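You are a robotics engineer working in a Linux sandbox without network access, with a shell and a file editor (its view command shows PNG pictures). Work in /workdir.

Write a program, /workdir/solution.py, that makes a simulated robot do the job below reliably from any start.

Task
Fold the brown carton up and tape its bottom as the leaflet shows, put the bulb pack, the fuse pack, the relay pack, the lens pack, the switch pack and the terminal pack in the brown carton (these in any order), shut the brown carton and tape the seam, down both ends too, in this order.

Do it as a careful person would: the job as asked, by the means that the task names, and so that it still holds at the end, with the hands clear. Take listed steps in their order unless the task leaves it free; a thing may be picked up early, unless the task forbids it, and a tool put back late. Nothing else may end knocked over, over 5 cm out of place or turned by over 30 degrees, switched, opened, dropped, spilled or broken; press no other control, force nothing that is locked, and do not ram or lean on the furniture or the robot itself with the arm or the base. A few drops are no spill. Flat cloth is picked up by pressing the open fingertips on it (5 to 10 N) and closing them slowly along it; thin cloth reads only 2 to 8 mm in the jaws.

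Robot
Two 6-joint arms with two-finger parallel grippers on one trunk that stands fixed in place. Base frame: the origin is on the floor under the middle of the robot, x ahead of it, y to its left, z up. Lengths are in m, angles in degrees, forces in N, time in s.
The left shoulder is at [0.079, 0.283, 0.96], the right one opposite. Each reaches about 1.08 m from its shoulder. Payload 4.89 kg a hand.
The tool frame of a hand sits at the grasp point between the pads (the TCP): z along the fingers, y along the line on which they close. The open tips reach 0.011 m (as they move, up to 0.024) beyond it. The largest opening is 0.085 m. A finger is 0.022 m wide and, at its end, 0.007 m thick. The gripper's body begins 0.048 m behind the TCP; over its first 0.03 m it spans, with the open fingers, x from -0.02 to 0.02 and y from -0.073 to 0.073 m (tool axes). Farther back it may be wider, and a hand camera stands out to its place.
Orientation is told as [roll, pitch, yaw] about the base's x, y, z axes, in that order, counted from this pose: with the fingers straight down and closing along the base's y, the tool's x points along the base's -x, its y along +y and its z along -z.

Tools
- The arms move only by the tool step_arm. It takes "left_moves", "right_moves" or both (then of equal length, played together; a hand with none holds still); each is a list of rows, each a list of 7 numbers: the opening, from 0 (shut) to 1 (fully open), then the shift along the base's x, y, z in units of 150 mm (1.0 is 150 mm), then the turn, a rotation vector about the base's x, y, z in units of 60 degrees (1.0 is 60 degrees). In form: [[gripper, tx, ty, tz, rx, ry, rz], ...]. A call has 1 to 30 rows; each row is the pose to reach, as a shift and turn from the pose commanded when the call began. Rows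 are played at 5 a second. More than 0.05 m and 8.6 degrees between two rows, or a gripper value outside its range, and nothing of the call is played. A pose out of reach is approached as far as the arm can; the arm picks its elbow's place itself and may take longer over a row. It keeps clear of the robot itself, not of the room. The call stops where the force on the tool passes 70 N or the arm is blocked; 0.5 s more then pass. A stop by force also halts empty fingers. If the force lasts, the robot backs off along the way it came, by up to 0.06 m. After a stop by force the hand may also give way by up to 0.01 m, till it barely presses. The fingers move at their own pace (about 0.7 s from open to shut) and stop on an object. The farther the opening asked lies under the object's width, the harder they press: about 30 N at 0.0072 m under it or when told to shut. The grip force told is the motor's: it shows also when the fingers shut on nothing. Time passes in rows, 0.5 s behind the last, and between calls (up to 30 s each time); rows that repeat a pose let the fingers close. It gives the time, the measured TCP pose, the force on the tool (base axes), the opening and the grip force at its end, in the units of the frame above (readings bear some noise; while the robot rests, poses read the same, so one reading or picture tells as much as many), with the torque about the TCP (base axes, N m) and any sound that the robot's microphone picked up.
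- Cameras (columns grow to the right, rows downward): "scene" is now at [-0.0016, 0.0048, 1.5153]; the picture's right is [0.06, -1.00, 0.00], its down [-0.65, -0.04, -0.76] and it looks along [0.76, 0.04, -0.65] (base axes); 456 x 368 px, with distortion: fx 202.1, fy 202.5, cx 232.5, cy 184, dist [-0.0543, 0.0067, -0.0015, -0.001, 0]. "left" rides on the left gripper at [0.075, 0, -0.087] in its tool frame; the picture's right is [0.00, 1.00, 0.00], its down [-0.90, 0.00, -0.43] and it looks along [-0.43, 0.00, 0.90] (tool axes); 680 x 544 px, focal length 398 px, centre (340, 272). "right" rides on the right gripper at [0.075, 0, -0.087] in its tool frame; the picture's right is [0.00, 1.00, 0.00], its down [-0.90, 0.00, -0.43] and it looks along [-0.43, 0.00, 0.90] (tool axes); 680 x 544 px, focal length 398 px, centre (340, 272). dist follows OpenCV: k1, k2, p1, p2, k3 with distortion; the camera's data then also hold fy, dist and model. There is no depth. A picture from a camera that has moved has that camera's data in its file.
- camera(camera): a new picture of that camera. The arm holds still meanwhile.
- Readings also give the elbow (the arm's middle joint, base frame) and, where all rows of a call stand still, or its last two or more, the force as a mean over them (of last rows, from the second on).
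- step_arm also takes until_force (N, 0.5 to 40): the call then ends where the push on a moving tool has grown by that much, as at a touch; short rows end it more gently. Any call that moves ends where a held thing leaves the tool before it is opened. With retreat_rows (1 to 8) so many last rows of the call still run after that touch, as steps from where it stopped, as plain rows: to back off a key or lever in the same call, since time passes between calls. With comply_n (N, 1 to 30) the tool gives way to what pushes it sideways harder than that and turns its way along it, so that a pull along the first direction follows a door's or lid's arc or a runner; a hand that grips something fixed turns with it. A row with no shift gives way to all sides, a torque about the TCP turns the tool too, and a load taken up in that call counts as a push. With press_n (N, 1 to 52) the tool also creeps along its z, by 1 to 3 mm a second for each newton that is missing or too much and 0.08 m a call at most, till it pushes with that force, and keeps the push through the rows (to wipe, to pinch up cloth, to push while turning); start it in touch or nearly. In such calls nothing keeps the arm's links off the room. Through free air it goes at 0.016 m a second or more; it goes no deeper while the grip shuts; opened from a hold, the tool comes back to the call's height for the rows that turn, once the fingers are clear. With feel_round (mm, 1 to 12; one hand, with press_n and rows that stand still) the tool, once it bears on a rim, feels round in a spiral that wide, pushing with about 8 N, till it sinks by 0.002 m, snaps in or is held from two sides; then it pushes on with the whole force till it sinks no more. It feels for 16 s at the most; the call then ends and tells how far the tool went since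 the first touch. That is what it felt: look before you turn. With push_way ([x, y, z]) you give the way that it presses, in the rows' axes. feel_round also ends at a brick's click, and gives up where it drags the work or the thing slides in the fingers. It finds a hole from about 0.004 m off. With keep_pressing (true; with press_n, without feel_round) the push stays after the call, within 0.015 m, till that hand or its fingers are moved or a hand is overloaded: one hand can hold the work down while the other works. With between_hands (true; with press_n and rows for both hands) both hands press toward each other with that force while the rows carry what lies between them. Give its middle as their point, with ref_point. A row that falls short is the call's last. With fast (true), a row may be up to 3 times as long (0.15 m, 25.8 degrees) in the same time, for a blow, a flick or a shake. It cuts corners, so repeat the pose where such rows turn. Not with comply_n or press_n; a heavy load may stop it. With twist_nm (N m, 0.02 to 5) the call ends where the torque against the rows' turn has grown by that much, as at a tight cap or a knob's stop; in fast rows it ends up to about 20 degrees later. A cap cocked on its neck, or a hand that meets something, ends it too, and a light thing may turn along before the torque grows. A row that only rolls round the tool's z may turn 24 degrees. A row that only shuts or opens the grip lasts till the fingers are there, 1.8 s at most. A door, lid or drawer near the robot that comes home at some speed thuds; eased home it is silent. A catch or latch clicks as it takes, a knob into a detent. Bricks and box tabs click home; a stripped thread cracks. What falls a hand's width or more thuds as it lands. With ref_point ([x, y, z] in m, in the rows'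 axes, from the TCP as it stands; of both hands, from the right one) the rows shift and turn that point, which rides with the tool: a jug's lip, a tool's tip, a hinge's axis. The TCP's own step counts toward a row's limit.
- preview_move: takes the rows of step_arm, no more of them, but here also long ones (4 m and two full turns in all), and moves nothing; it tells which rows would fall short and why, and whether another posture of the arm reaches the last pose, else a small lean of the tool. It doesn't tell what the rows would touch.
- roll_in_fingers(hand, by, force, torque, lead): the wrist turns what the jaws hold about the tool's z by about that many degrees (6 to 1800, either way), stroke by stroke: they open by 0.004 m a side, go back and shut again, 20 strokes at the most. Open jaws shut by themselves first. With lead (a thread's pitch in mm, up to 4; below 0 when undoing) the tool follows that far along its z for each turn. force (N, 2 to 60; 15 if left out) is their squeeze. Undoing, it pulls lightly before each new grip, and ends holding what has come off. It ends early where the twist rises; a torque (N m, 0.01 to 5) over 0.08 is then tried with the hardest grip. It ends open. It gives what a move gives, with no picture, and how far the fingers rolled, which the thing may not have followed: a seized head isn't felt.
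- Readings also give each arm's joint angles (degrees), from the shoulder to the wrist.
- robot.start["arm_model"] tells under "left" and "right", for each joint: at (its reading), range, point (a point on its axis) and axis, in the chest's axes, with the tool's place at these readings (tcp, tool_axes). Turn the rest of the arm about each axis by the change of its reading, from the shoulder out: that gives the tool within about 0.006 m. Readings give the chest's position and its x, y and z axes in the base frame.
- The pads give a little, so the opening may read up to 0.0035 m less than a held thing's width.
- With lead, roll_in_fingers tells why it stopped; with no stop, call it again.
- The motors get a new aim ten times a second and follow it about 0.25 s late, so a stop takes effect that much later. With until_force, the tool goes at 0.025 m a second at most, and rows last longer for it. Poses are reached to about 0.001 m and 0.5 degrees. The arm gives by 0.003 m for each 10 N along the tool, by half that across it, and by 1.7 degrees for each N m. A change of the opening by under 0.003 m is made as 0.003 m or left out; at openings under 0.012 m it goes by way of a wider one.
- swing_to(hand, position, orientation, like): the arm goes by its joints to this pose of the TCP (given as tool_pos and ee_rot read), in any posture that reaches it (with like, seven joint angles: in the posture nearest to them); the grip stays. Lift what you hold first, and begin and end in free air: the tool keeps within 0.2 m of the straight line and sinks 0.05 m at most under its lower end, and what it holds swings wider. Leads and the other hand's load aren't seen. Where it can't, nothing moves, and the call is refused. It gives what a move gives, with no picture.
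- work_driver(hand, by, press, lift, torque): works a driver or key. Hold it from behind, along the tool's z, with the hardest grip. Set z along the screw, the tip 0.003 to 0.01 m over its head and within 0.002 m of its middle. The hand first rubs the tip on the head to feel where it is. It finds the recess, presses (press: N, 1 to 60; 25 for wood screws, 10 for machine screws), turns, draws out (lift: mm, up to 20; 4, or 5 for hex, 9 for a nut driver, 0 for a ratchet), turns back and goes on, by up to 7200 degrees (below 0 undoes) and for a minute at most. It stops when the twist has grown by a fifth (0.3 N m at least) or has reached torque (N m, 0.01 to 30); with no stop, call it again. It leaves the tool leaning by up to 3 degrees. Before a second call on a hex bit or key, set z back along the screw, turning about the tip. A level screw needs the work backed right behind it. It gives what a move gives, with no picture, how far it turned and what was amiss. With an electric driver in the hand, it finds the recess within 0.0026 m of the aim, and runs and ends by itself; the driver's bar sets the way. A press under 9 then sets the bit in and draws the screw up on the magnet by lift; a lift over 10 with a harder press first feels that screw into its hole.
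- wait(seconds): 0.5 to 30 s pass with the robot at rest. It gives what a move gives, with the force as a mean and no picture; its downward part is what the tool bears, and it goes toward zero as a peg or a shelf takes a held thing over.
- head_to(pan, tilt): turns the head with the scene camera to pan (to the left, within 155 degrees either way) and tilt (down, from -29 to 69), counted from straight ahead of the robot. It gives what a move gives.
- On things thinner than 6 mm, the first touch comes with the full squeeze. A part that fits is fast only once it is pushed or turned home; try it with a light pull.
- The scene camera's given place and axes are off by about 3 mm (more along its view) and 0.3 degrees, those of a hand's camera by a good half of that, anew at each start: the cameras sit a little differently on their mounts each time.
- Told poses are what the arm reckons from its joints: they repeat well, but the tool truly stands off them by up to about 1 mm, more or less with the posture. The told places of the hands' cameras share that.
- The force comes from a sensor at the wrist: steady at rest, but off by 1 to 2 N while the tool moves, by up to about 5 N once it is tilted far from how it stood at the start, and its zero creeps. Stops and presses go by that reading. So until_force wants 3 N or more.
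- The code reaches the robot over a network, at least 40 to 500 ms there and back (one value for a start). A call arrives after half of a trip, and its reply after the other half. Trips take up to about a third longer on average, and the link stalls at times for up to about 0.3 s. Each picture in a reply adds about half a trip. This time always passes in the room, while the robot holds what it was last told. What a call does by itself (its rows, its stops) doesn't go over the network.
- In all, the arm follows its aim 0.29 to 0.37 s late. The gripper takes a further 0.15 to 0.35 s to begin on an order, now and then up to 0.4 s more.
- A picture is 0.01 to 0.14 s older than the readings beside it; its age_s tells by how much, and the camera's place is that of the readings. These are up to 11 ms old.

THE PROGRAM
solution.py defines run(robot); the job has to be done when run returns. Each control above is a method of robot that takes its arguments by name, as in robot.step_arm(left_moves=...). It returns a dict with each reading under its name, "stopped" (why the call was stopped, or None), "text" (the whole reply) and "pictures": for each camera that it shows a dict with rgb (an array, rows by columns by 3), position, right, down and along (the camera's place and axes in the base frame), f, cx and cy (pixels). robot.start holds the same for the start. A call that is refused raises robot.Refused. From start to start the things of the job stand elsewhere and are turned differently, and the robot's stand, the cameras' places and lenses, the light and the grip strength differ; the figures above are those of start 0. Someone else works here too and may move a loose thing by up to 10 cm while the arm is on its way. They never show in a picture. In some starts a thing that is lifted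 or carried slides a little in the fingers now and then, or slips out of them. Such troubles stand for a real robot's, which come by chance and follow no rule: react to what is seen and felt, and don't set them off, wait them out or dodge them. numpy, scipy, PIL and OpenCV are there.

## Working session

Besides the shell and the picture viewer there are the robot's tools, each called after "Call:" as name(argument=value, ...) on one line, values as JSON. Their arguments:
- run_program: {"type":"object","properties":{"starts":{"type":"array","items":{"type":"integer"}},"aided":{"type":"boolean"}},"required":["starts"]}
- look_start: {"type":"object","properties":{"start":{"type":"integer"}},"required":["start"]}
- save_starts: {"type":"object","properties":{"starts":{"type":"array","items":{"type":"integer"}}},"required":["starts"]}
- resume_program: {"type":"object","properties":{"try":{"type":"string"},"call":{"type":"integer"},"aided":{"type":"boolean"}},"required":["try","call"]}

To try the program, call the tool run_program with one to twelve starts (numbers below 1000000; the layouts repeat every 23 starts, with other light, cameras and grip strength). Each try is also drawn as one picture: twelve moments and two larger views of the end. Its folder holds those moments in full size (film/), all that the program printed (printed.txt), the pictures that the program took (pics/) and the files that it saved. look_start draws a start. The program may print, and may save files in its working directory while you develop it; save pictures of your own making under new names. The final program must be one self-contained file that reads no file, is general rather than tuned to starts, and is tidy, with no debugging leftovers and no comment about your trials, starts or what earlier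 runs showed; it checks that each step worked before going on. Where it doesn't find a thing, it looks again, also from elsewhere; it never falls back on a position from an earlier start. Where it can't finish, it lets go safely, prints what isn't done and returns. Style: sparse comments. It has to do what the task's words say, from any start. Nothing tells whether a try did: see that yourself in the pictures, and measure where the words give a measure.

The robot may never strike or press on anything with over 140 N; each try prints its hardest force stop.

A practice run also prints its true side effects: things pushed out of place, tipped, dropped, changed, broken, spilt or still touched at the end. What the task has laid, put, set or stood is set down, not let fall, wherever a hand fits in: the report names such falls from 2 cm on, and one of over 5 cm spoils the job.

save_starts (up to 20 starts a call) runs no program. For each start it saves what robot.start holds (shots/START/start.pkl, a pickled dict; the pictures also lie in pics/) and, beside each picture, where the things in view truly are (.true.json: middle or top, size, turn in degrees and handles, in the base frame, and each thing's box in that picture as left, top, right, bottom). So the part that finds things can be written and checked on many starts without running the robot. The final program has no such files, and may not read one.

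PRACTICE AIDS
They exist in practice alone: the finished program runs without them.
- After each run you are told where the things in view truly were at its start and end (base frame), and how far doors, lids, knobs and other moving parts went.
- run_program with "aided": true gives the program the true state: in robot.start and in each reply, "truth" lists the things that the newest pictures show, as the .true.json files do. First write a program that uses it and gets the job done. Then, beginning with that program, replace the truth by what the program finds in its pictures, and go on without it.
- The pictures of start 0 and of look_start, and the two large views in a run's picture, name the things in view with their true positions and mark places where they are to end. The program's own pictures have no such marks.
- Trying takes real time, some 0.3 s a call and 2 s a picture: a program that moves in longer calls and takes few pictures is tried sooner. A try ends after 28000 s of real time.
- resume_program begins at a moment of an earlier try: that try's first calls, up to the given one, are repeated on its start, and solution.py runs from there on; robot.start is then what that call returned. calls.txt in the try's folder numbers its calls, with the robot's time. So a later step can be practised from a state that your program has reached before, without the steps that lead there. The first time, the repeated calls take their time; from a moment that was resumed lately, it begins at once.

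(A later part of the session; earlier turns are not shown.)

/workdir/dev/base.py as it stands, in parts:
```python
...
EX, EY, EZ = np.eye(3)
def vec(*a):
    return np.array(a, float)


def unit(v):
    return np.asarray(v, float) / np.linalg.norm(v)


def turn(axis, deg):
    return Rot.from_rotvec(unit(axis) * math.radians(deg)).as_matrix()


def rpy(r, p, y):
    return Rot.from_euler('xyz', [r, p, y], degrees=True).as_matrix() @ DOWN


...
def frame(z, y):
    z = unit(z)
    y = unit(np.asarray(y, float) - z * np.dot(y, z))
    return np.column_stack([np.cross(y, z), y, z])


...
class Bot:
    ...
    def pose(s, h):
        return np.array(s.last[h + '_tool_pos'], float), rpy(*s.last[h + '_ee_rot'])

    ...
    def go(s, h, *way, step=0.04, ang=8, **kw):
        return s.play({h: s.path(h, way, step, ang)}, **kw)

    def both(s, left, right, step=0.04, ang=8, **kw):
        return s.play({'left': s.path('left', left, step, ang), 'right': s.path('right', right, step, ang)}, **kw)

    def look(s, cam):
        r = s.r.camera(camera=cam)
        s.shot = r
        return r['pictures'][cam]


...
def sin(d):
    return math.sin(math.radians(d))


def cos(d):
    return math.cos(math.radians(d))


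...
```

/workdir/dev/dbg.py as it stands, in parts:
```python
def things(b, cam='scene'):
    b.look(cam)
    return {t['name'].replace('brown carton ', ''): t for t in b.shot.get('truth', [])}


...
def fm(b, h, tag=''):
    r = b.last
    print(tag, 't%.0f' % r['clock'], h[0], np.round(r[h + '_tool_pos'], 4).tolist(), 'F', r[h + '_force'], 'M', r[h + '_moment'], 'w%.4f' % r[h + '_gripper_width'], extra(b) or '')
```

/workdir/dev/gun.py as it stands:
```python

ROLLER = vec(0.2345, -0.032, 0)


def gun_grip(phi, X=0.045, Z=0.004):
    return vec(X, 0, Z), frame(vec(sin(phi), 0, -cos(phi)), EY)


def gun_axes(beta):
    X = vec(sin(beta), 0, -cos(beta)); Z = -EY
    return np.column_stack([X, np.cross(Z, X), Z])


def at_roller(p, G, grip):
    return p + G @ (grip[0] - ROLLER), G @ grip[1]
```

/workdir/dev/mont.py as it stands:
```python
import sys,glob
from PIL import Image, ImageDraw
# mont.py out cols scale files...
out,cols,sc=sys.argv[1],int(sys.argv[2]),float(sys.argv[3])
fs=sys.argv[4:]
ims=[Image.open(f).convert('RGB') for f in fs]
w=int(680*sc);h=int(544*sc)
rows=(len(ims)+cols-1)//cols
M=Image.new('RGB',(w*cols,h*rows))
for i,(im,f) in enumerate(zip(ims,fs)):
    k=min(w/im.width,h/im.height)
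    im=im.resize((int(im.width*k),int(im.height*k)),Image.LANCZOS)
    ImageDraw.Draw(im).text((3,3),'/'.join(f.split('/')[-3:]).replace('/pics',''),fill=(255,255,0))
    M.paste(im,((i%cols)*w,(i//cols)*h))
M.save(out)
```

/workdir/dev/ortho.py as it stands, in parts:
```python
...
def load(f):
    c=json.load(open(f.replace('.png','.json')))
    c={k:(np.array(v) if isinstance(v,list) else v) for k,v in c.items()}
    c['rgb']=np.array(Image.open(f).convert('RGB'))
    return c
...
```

View /tmp/m.png

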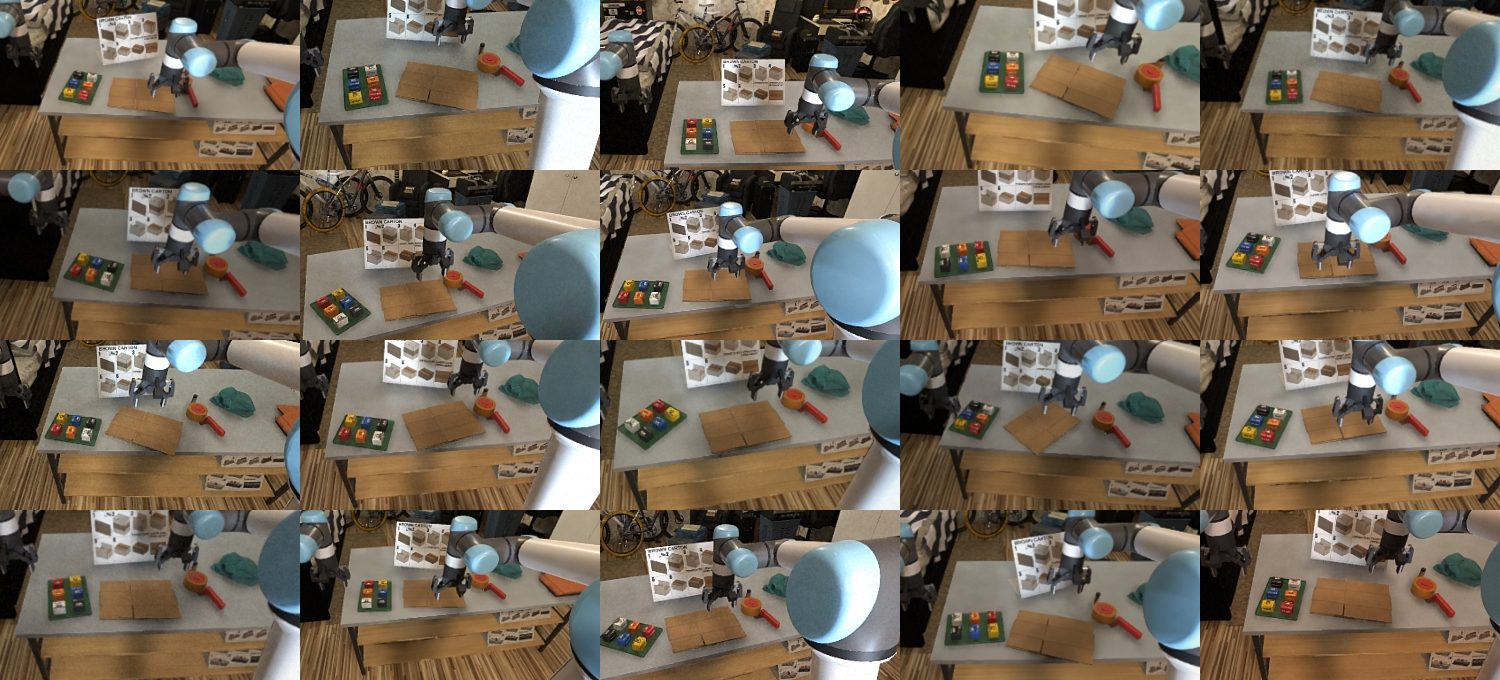

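```bash
cd /workdir; cat > dev/lay.py <<'EOF'
import json, glob, numpy as np, math
def layout(n):
    T={}
    for c in ('scene','left','right'):
        for t in json.load(open(f'/workdir/shots/{n}/pics/000_{c}.true.json'))['things']: T[t['name']]=t
    return T
if __name__=='__main__':
  for n in range(20):
    T=layout(n)
    c=T.get('brown carton'); tr=T.get('green packing tray'); g=T.get('red tape gun')
    P=np.array([t['centre'][:2] for k,t in T.items() if k.endswith('pack')])
    if tr is None: tr=dict(centre=P.mean(0).round(3).tolist(),yaw=T['bulb pack']['yaw'],size=[0.19,0.26])
    rl=np.sort(np.hypot(P[:,0]-.06,P[:,1]-.42))
    y=math.radians(tr['yaw']); s=tr['size']
    K=np.array([[tr['centre'][0]+a*s[0]/2*math.cos(y)-b*s[1]/2*math.sin(y),tr['centre'][1]+a*s[0]/2*math.sin(y)+b*s[1]/2*math.cos(y)] for a in(-1,1) for b in(-1,1)])
    print(n,'cart',c and (c['centre'][:2],c['yaw']),'tray',tr['centre'][:2],tr['yaw'],'xmin%.2f ymin%.2f'%(K[:,0].min(),K[:,1].min()),'gun',g and (g['handles'][0][:2],g['yaw']),'rl',rl.round(2).tolist())
EOF
python3 dev/lay.py; ls runs/022*/pics runs/017*/pics | grep png | tr '\n' ' '
```

```text
0 cart ([0.843, -0.094], -97.0) tray [0.877, 0.177] -101.0 xmin0.73 ymin0.06 gun None rl [0.77, 0.78, 0.85, 0.86, 0.93, 0.94]
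1 cart ([0.765, -0.181], -111.0) tray [0.766, 0.094] -82.0 xmin0.62 ymin-0.02 gun None rl [0.69, 0.74, 0.76, 0.8, 0.83, 0.87]
2 cart ([0.855, -0.265], -90.0) tray [0.862, 0.012] 93.0 xmin0.73 ymin-0.09 gun None rl [0.81, 0.85, 0.88, 0.92, 0.95, 0.99]
3 cart None tray [0.804, 0.115] -85.0 xmin0.67 ymin0.01 gun None rl [0.71, 0.76, 0.79, 0.82, 0.86, 0.89]
4 cart None tray [0.848, 0.129] -82.0 xmin0.71 ymin0.02 gun ([0.799, -0.557], 8.0) rl [0.75, 0.79, 0.82, 0.86, 0.9, 0.93]
5 cart ([0.771, -0.18], -92.0) tray [0.751, 0.105] 165.0 xmin0.63 ymin-0.05 gun None rl [0.71, 0.72, 0.74, 0.79, 0.8, 0.82]
6 cart ([0.851, -0.299], -97.0) tray [0.879, 0.01] 117.0 xmin0.72 ymin-0.13 gun None rl [0.83, 0.88, 0.91, 0.93, 0.95, 1.0]
7 cart ([0.85, -0.121], -97.0) tray [0.82, 0.202] 172.0 xmin0.71 ymin0.06 gun None rl [0.74, 0.75, 0.76, 0.83, 0.83, 0.84]
8 cart ([0.812, -0.126], -96.0) tray [0.75, 0.143] 7.0 xmin0.64 ymin0.00 gun None rl [0.67, 0.71, 0.75, 0.75, 0.78, 0.82]
9 cart ([0.842, -0.146], -91.0) tray [0.912, 0.167] -106.0 xmin0.76 ymin0.04 gun None rl [0.81, 0.81, 0.89, 0.89, 0.97, 0.97]
10 cart ([0.811, -0.139], -114.0) tray [0.77, 0.164] 170.0 xmin0.65 ymin0.02 gun None rl [0.7, 0.71, 0.73, 0.79, 0.8, 0.81]
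11 cart ([0.718, -0.211], -78.0) tray [0.712, 0.103] 165.0 xmin0.59 ymin-0.05 gun None rl [0.67, 0.68, 0.7, 0.76, 0.77, 0.79]
12 cart ([0.713, -0.254], -86.0) tray [0.802, 0.068] 43.0 xmin0.64 ymin-0.09 gun None rl [0.73, 0.77, 0.81, 0.84, 0.88, 0.91]
13 cart ([0.768, -0.079], -45.0) tray [0.827, 0.232] -106.0 xmin0.68 ymin0.10 gun None rl [0.71, 0.71, 0.79, 0.79, 0.87, 0.87]
14 cart ([0.865, -0.181], -83.0) tray [0.868, 0.107] -108.0 xmin0.72 ymin-0.02 gun None rl [0.79, 0.79, 0.87, 0.87, 0.95, 0.95]
15 cart ([0.766, -0.128], -93.0) tray [0.787, 0.121] 98.0 xmin0.65 ymin0.01 gun None rl [0.7, 0.74, 0.77, 0.81, 0.84, 0.88]
16 cart ([0.868, -0.229], -97.0) tray [0.877, 0.041] 85.0 xmin0.74 ymin-0.06 gun None rl [0.81, 0.84, 0.89, 0.92, 0.96, 0.99]
17 cart None tray [0.893, 0.065] -35.0 xmin0.74 ymin-0.10 gun None rl [0.85, 0.86, 0.88, 0.93, 0.95, 0.97]
18 cart None tray [0.808, 0.112] 5.0 xmin0.70 ymin-0.03 gun None rl [0.74, 0.77, 0.81, 0.82, 0.85, 0.88]
19 cart ([0.824, -0.176], -102.0) tray [0.826, 0.073] -101.0 xmin0.68 ymin-0.05 gun None rl [0.75, 0.78, 0.83, 0.85, 0.91, 0.93]
022_right.png 023_right.png 026_left.png 027_right.png 031_left.png 035_left.png 037_left.png 039_left.png 042_left.png 044_left.png 046_left.png 049_left.png 052_left.png 055_left.png 058_left.png 085_right.png 088_left.png 090_left.png 093_right.png 095_right.png 097_right.png 101_right.png 103_right.png 106_right.png 108_right.png 110_right.png 111_left.png 114_left.png 116_right.png 118_right.png 120_right.png 123_right.png 124_left.png 
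```

```bash
cd /workdir; python3 dev/mont.py /tmp/m.png 2 1 runs/022*/pics/114_left.png runs/022*/pics/116_right.png runs/017*/pics/039_left.png runs/022*/pics/101_right.png
```

```text
(no output)
```

View /tmp/m.png

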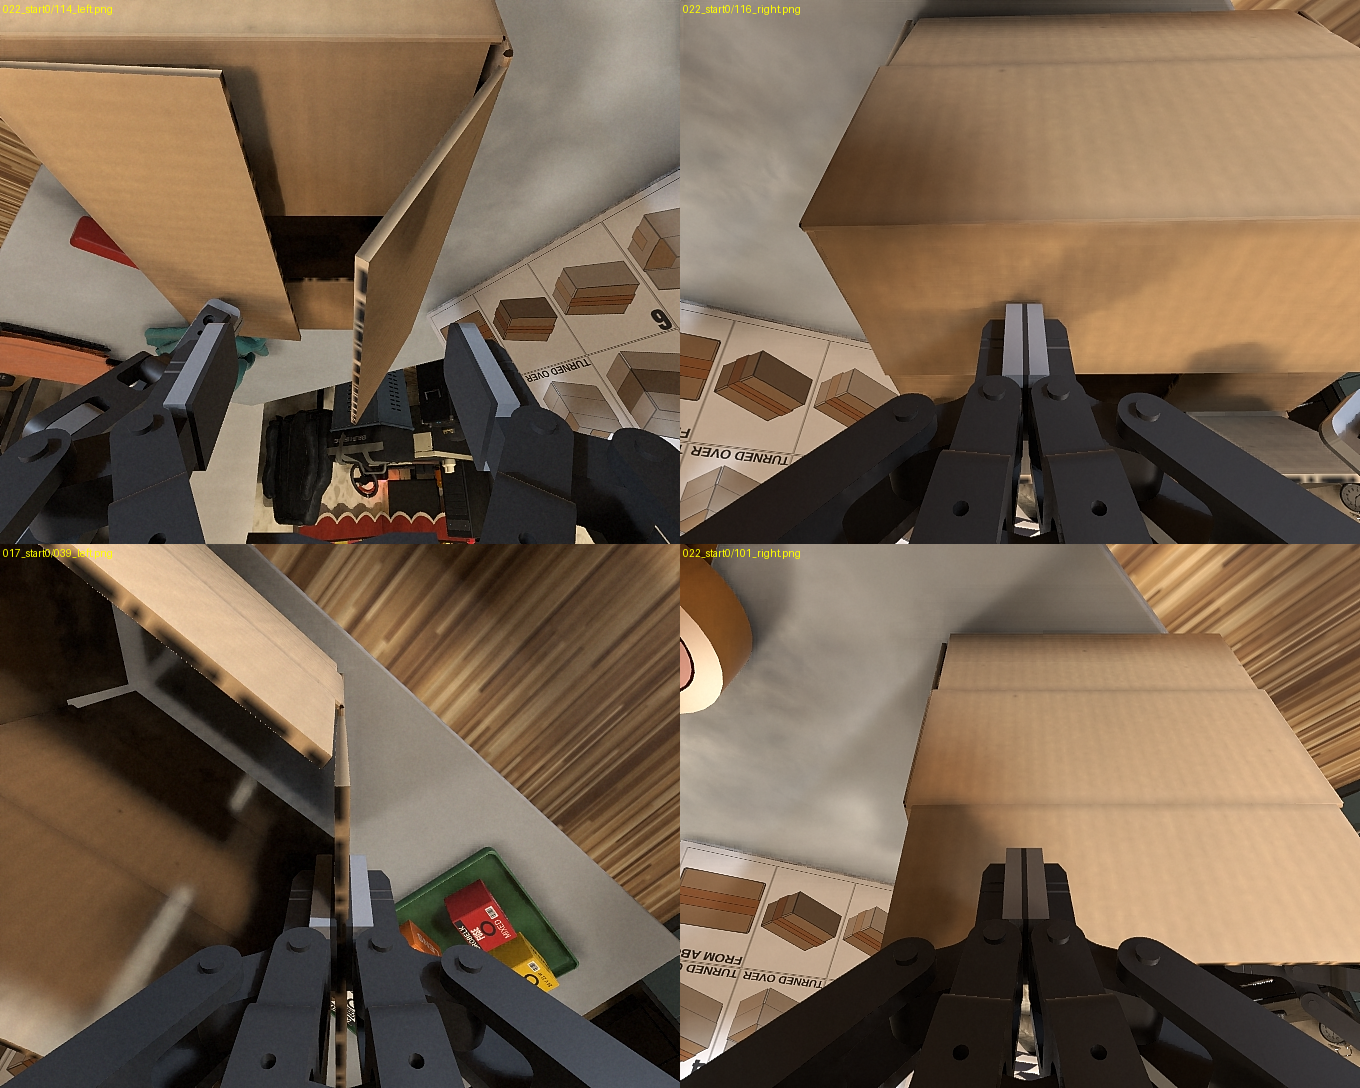

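```bash
cd /workdir/dev; cat > e28.py <<'EOF'

def run(robot):
    b = Bot(robot)
    b.grip['right'] = 0; b.grip['left'] = 1
    b.go('left', (b.cmd['left'][0] + vec(-0.03, 0.05, 0.15),), (vec(0.68, 0.1, 1.05), rpy(0, -20, -30)))
    o = vec(0.789, -0.44, 0.749)
    grip = gun_grip(41.3, 0.043, 0.002)
    p, R = o + grip[0], grip[1]
    b.go('right', (p + EZ * 0.3 - EX * 0.05, R), (p + EZ * 0.06, R)); fm(b, 'right', 'over')
    print(things(b, 'scene').get('red tape gun'))
    for dz in (0.04, 0.03, 0.02, 0.01, 0.005, 0.002, 0):
        b.go('right', (p + EZ * dz,), step=0.005); fm(b, 'right', 'dz %.3f' % dz)
    b.go('right', (None, None, 0.6), (None,), (None,), (p - R[:, 2] * 0.1,), (p + vec(-0.15, 0, 0.3),))
    print(things(b, 'right').get('red tape gun'))
    C = vec(0.7865, -0.132, 0.8956)
    for pitch in (0, 25, 50):
        R = rpy(0, pitch - 90, 0)
        cam = R @ vec(0.075, 0, -0.087)
        b.go('right', (C - cam + EZ * 0.12, R, 0.5), (C - cam + EZ * 0.05, R, 0.5))
        if pitch == 0:
            z = -EY
            b.go('left', (C + vec(-0.02, 0.16, 0.09), frame(unit(-EY - EZ * 0.5), EX), 1)); b.look('left')
        b.go('right', (C - cam - EZ * 0.01,), step=0.005, until_force=4); fm(b, 'right', 'touch')
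        print('pitch', pitch, 'lens over top', (b.pose('right')[0] + cam - C)[2], 'tcp', (b.pose('right')[0] - C)[2])
        b.look('left')
        b.go('right', (C - cam + EZ * 0.1,))
EOF
./mk open1.py gun.py e28.py
```

```text
(no output)
```

Call:
resume_program(try="027_start0", call=153, aided=true)

```text
start 0: the program ran to its end; ended at 280 s after 26 calls; force stops 0; side effects: none; picture: runs/030_start0/film.png
truly, at the start (base frame, m): brown carton middle [0.843, -0.094, 0.722], turned -97.0 degrees; bulb pack middle [0.807, 0.234, 0.742], turned -99.0 degrees; brown carton inside top [0.802, -0.089, 0.798], turned -97.0 degrees; fuse pack middle [0.79, 0.15, 0.742], turned -104.0 degrees; relay pack middle [0.885, 0.219, 0.742], turned -100.0 degrees; lens pack middle [0.869, 0.135, 0.742], turned -97.0 degrees; switch pack middle [0.964, 0.204, 0.742], turned -103.0 degrees; terminal pack middle [0.947, 0.12, 0.742], turned -101.0 degrees; brown carton back bottom flap middle [0.74, -0.232, 0.731], turned to 0.0 degrees (shut 90.0, open 0.0); brown carton right bottom flap middle [0.74, -0.263, 0.724], turned to -0.0 degrees (shut 90.0, open 0.0); brown carton front bottom flap middle [0.758, -0.083, 0.722], turned to 0.0 degrees (shut 90.0, open 0.0); brown carton left bottom flap middle [0.765, -0.054, 0.728], turned to 0.0 degrees (shut 90.0, open 0.0); brown carton back wall middle [0.826, -0.242, 0.731], turned to 178.0 degrees (shut 90.0, open 0.0); green packing tray middle [0.877, 0.177, 0.726], turned -101.0 degrees; brown carton left wall middle [0.847, -0.064, 0.728], turned to 2.0 degrees (shut 90.0, open 0.0); brown carton back top flap middle [0.911, -0.253, 0.731], turned to 0.0 degrees (shut 90.0, open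 0.0)
truly, at the end (base frame, m): brown carton middle [0.765, -0.16, 0.84], turned -46.0 degrees; bulb pack middle [0.807, 0.234, 0.742], turned -99.0 degrees; brown carton inside top [0.82, -0.107, 0.884], turned -46.0 degrees; fuse pack middle [0.79, 0.15, 0.742], turned -104.0 degrees; relay pack middle [0.885, 0.219, 0.742], turned -100.0 degrees; lens pack middle [0.869, 0.135, 0.742], turned -97.0 degrees; switch pack middle [0.964, 0.204, 0.742], turned -103.0 degrees; terminal pack middle [0.947, 0.12, 0.742], turned -101.0 degrees; brown carton right bottom flap middle [0.87, -0.157, 0.886], turned to 89.9 degrees (shut 90.0, open 0.0); brown carton back bottom flap middle [0.85, -0.083, 0.891], turned to 90.2 degrees (shut 90.0, open 0.0); brown carton left bottom flap middle [0.772, -0.06, 0.886], turned to 89.9 degrees (shut 90.0, open 0.0); brown carton front bottom flap middle [0.792, -0.134, 0.889], turned to 90.2 degrees (shut 90.0, open 0.0); brown carton right wall middle [0.896, -0.184, 0.842], turned to 88.2 degrees (shut 90.0, open 0.0); brown carton back wall middle [0.878, -0.056, 0.844], turned to 91.8 degrees (shut 90.0, open 0.0); brown carton left wall middle [0.747, -0.031, 0.842], turned to 88.2 degrees (shut 90.0, open 0.0); brown carton back top flap middle [0.879, -0.055, 0.758], turned to 1.3 degrees (shut 90.0, open 0.0)
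truly, parts that move: brown carton back bottom flap turns from 90 (shut) to 0 (open) degrees: 0 at the start, 0 to 90.3 on the way, 90.2 at the end; brown carton right bottom flap turns from 90 (shut) to 0 (open) degrees: -0 at the start, -0 to 89.9 on the way, 89.9 at the end; brown carton front bottom flap turns from 90 (shut) to 0 (open) degrees: 0 at the start, 0 to 90.3 on the way, 90.2 at the end; brown carton left bottom flap turns from 90 (shut) to 0 (open) degrees: 0 at the start, 0 to 90 on the way, 89.9 at the end; brown carton back wall turns from 90 (shut) to 0 (open) degrees: 178 at the start, 91.8 to 178 on the way, 91.8 at the end; brown carton left wall turns from 90 (shut) to 0 (open) degrees: 2 at the start, 2 to 88.2 on the way, 88.2 at the end; brown carton back top flap turns from 90 (shut) to 0 (open) degrees: 0 at the start, 0 to 2.5 on the way, 1.3 at the end; brown carton right wall turns from 90 (shut) to 0 (open) degrees: 88.2 at the start, 88.2 to 88.2 on the way, 88.2 at the end
over t245 r [0.8318, -0.44, 0.8113] F [-1.6, -0.2, -7.3] M [-0.13, -0.17, 0.05] w0.0221 
{'name': 'red tape gun', 'centre': [0.883, -0.423, 0.806], 'size': [0.307, 0.125, 0.058], 'yaw': 0.0, 'tilt': 2, 'foot_top_z': [0.77, 0.841], 'handles': [[0.79, -0.44, 0.809]]}
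dz 0.040 t246 r [0.8321, -0.4402, 0.7903] F [-1.9, -0.4, -7.2] M [-0.1, -0.24, 0.07] w0.0221 
dz 0.030 t248 r [0.8317, -0.4404, 0.7817] F [-1.9, -0.7, -7.0] M [-0.05, -0.2, 0.09] w0.0221 
dz 0.020 t249 r [0.8321, -0.4404, 0.7711] F [-1.6, -0.3, -7.6] M [-0.09, -0.2, 0.05] w0.0221 
dz 0.010 t250 r [0.8311, -0.4404, 0.7606] F [-1.8, -0.8, -7.7] M [-0.04, -0.25, 0.09] w0.0221 
dz 0.005 t251 r [0.8315, -0.4403, 0.7564] F [-1.9, -1.1, -6.7] M [-0.05, -0.35, 0.05] w0.0221 
dz 0.002 t252 r [0.8317, -0.4398, 0.7539] F [-0.8, -0.6, -4.1] M [-0.13, -0.73, 0.12] w0.0221 
dz 0.000 t253 r [0.8319, -0.4397, 0.7521] F [-2.4, -0.1, -3.2] M [-0.02, -0.77, 0.06] w0.0221 
None
touch t268 r [0.8732, -0.1321, 0.9867] F [-1.2, -2.1, -3.5] M [-0.07, -0.6, 0.35] w0.0429 ['the right forearm leant on something, up to 64 N', 'hardest press of base, trunk or arm so far: 63 N', 'stops so far: 1', "stopped in row 15 (right hand): the force on the tool changed by as much as was asked; the commanded pose now lies on the row's line, as far along as the tool got"]
pitch 0 lens over top 0.016100000000000114 tcp 0.09110000000000007
touch t274 r [0.8969, -0.1319, 0.9346] F [-1.9, -1.2, -3.9] M [0.0, -0.7, 0.19] w0.0429 ['hardest press of base, trunk or arm so far: 63 N', 'stops so far: 1', "stopped in row 11 (right hand): the force on the tool changed by as much as was asked; the commanded pose now lies on the row's line, as far along as the tool got"]
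pitch 25 lens over top 0.007794704743692149 tcp 0.039000000000000035
touch t279 r [0.9002, -0.132, 0.9175] F [-1.8, -0.7, -2.5] M [0.04, -0.58, 0.06] w0.0429 ['hardest press of base, trunk or arm so far: 63 N', 'stops so far: 1', "stopped in row 5 (right hand): the force on the tool changed by as much as was asked; the commanded pose now lies on the row's line, as far along as the tool got"]
pitch 50 lens over top 0.040336795824860716 tcp 0.02190000000000003
```

```bash
cd /workdir; ls runs/030*/pics | grep png | tr '\n' ' '; python3 dev/mont.py /tmp/m.png 2 1 $(ls runs/030*/pics/*left.png | tail -4)
```

```text
198_left.png 202_scene.png 211_right.png 215_left.png 217_left.png 221_left.png 226_left.png 
```

View /tmp/m.png

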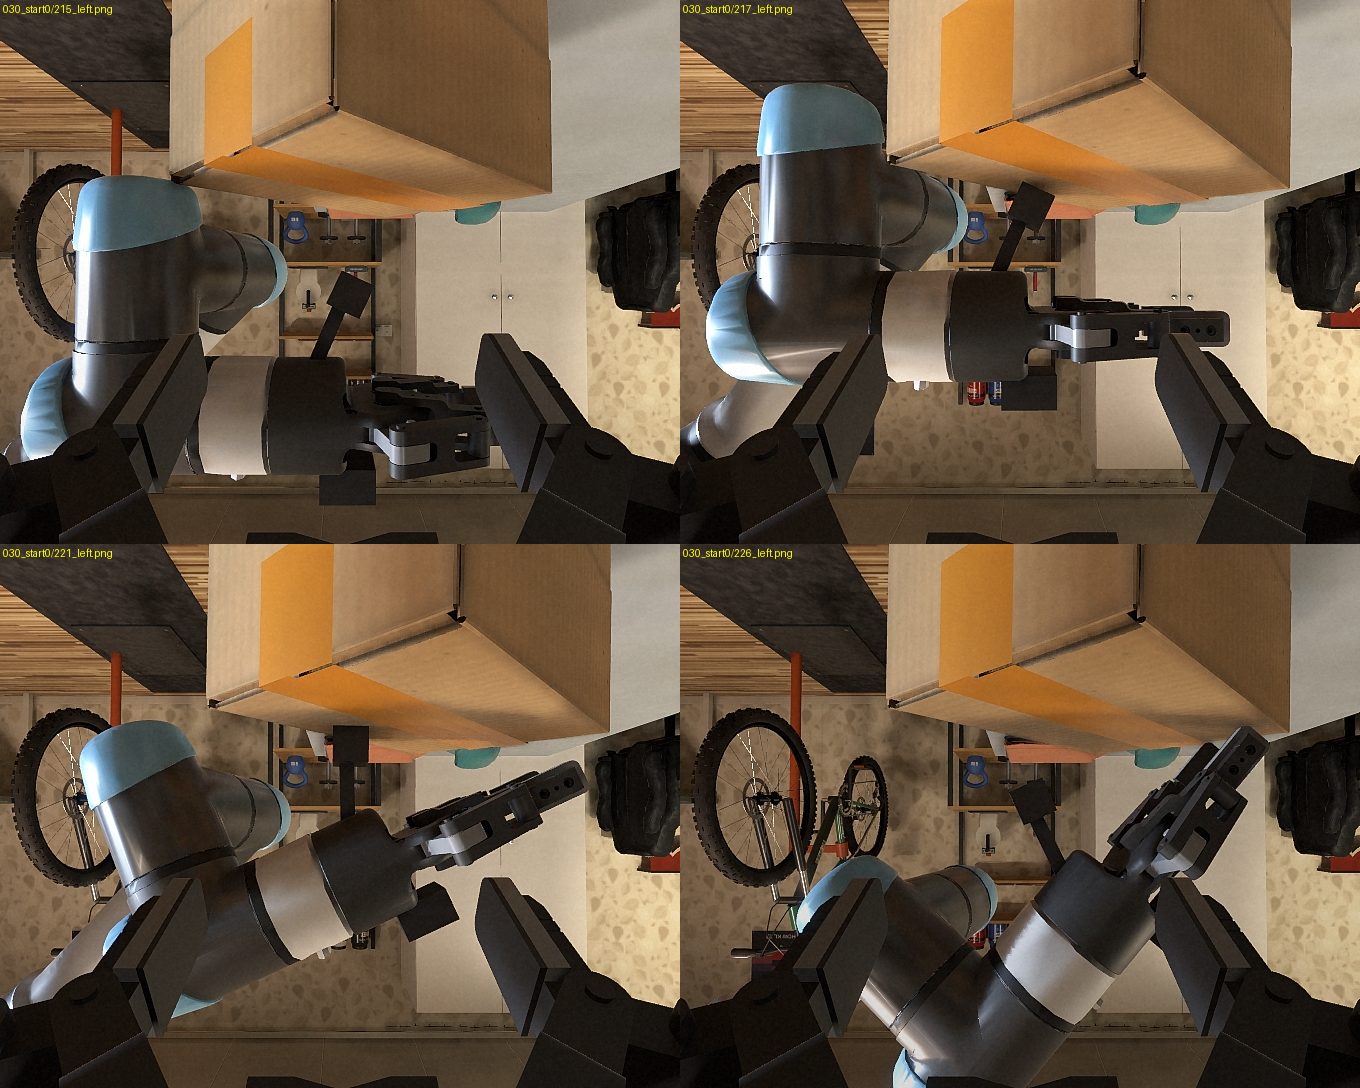

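```bash
cd /workdir/dev; python3 - <<'EOF'
import pickle, numpy as np
for n in range(20):
    s=pickle.load(open(f'/workdir/shots/{n}/start.pkl','rb'))
    print(n, s['chest position'], s['left_tool_pos'], s['left_ee_rot'], s['right_tool_pos'], s['right_ee_rot'], s['head pan, tilt']) if n<5 else None
    print(np.round(s['arm_model']['left']['joints'][0]['point'],3) if 'joints' in s['arm_model']['left'] else list(s['arm_model']['left'])) if n<2 else None
print(s['pictures']['left'].keys(), s['pictures']['scene'].keys())
EOF
cat > e29.py <<'EOF'
import pickle

def run(robot):
    b = Bot(robot)
    out = []
    def snap(tag, cam):
        c = b.look(cam); out.append((tag, cam, dict(c), b.shot.get('truth')))
    R = rpy(0, -10, 0)
    b.both([(vec(0.66, 0.2, 1.2), R, 1)], [(vec(0.66, -0.38, 1.2), R, 1)])
    snap('survey', 'left'); snap('survey', 'right')
    T = {t['name']: t for o in out for t in o[3]}
    g = T['red tape gun']; o = vec(*g['handles'][0]); Y = turn(EZ, g['yaw'])
    P = np.mean([t['centre'] for n, t in T.items() if n.endswith('pack')], 0)
    b.both([(vec(P[0] - 0.08, P[1] + 0.02, 0.95), rpy(0, -15, -20), 1)], [(o + Y @ vec(0.03, 0, 0.17), Y @ rpy(0, -15, 0), 1)])
    snap('packs', 'left'); snap('gun', 'right')
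    c = vec(*T['brown carton']['centre'])
    b.both([(vec(0.55, 0.45, 1.1), rpy(0, -10, 0), 1)], [(c + vec(-0.06, -0.07, 0.25), rpy(0, -10, 0), 1)])
    snap('flat', 'right')
    b.go('right', (vec(0.5, -0.55, 1.1),))
    snap('aside', 'scene')
    pickle.dump(out, open('data.pkl', 'wb'))
EOF
./mk e29.py
```

```text
0 [0.0, -0.0, 0.9602] [0.7064, 0.3743, 1.0026] [0.0, 0.0, 0.0] [0.5804, -0.208, 0.9681] [0.0, 0.0, 0.0] [3.3, 40.7]
['at', 'range', 'point', 'axis', 'slides', 'tcp', 'tool_axes']
1 [0.0, -0.0001, 0.9599] [0.5659, 0.2523, 1.0021] [0.0, 0.0, 0.0] [0.702, -0.2596, 0.9931] [0.0, 0.0, 0.0] [-5.8, 45.5]
['at', 'range', 'point', 'axis', 'slides', 'tcp', 'tool_axes']
2 [0.0001, 0.0001, 0.96] [0.6677, 0.2599, 1.0456] [-0.1, 0.1, -0.2] [0.5912, -0.3729, 0.9945] [0.0, 0.0, 0.0] [-0.3, 29.6]
3 [-0.0, 0.0001, 0.9601] [0.6971, 0.366, 1.0423] [0.0, 0.0, 0.0] [0.6074, -0.235, 1.0051] [0.0, 0.0, 0.0] [7.4, 46.7]
4 [0.0001, 0.0, 0.9599] [0.6746, 0.3816, 0.9932] [0.0, -0.1, 0.1] [0.7168, -0.2926, 0.9947] [0.0, 0.0, 0.0] [1.9, 42.4]
dict_keys(['position', 'right', 'down', 'along', 'f', 'cx', 'cy', 'age_s', 'rgb']) dict_keys(['position', 'right', 'down', 'along', 'f', 'cx', 'cy', 'fy', 'dist', 'model', 'age_s', 'rgb'])
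```

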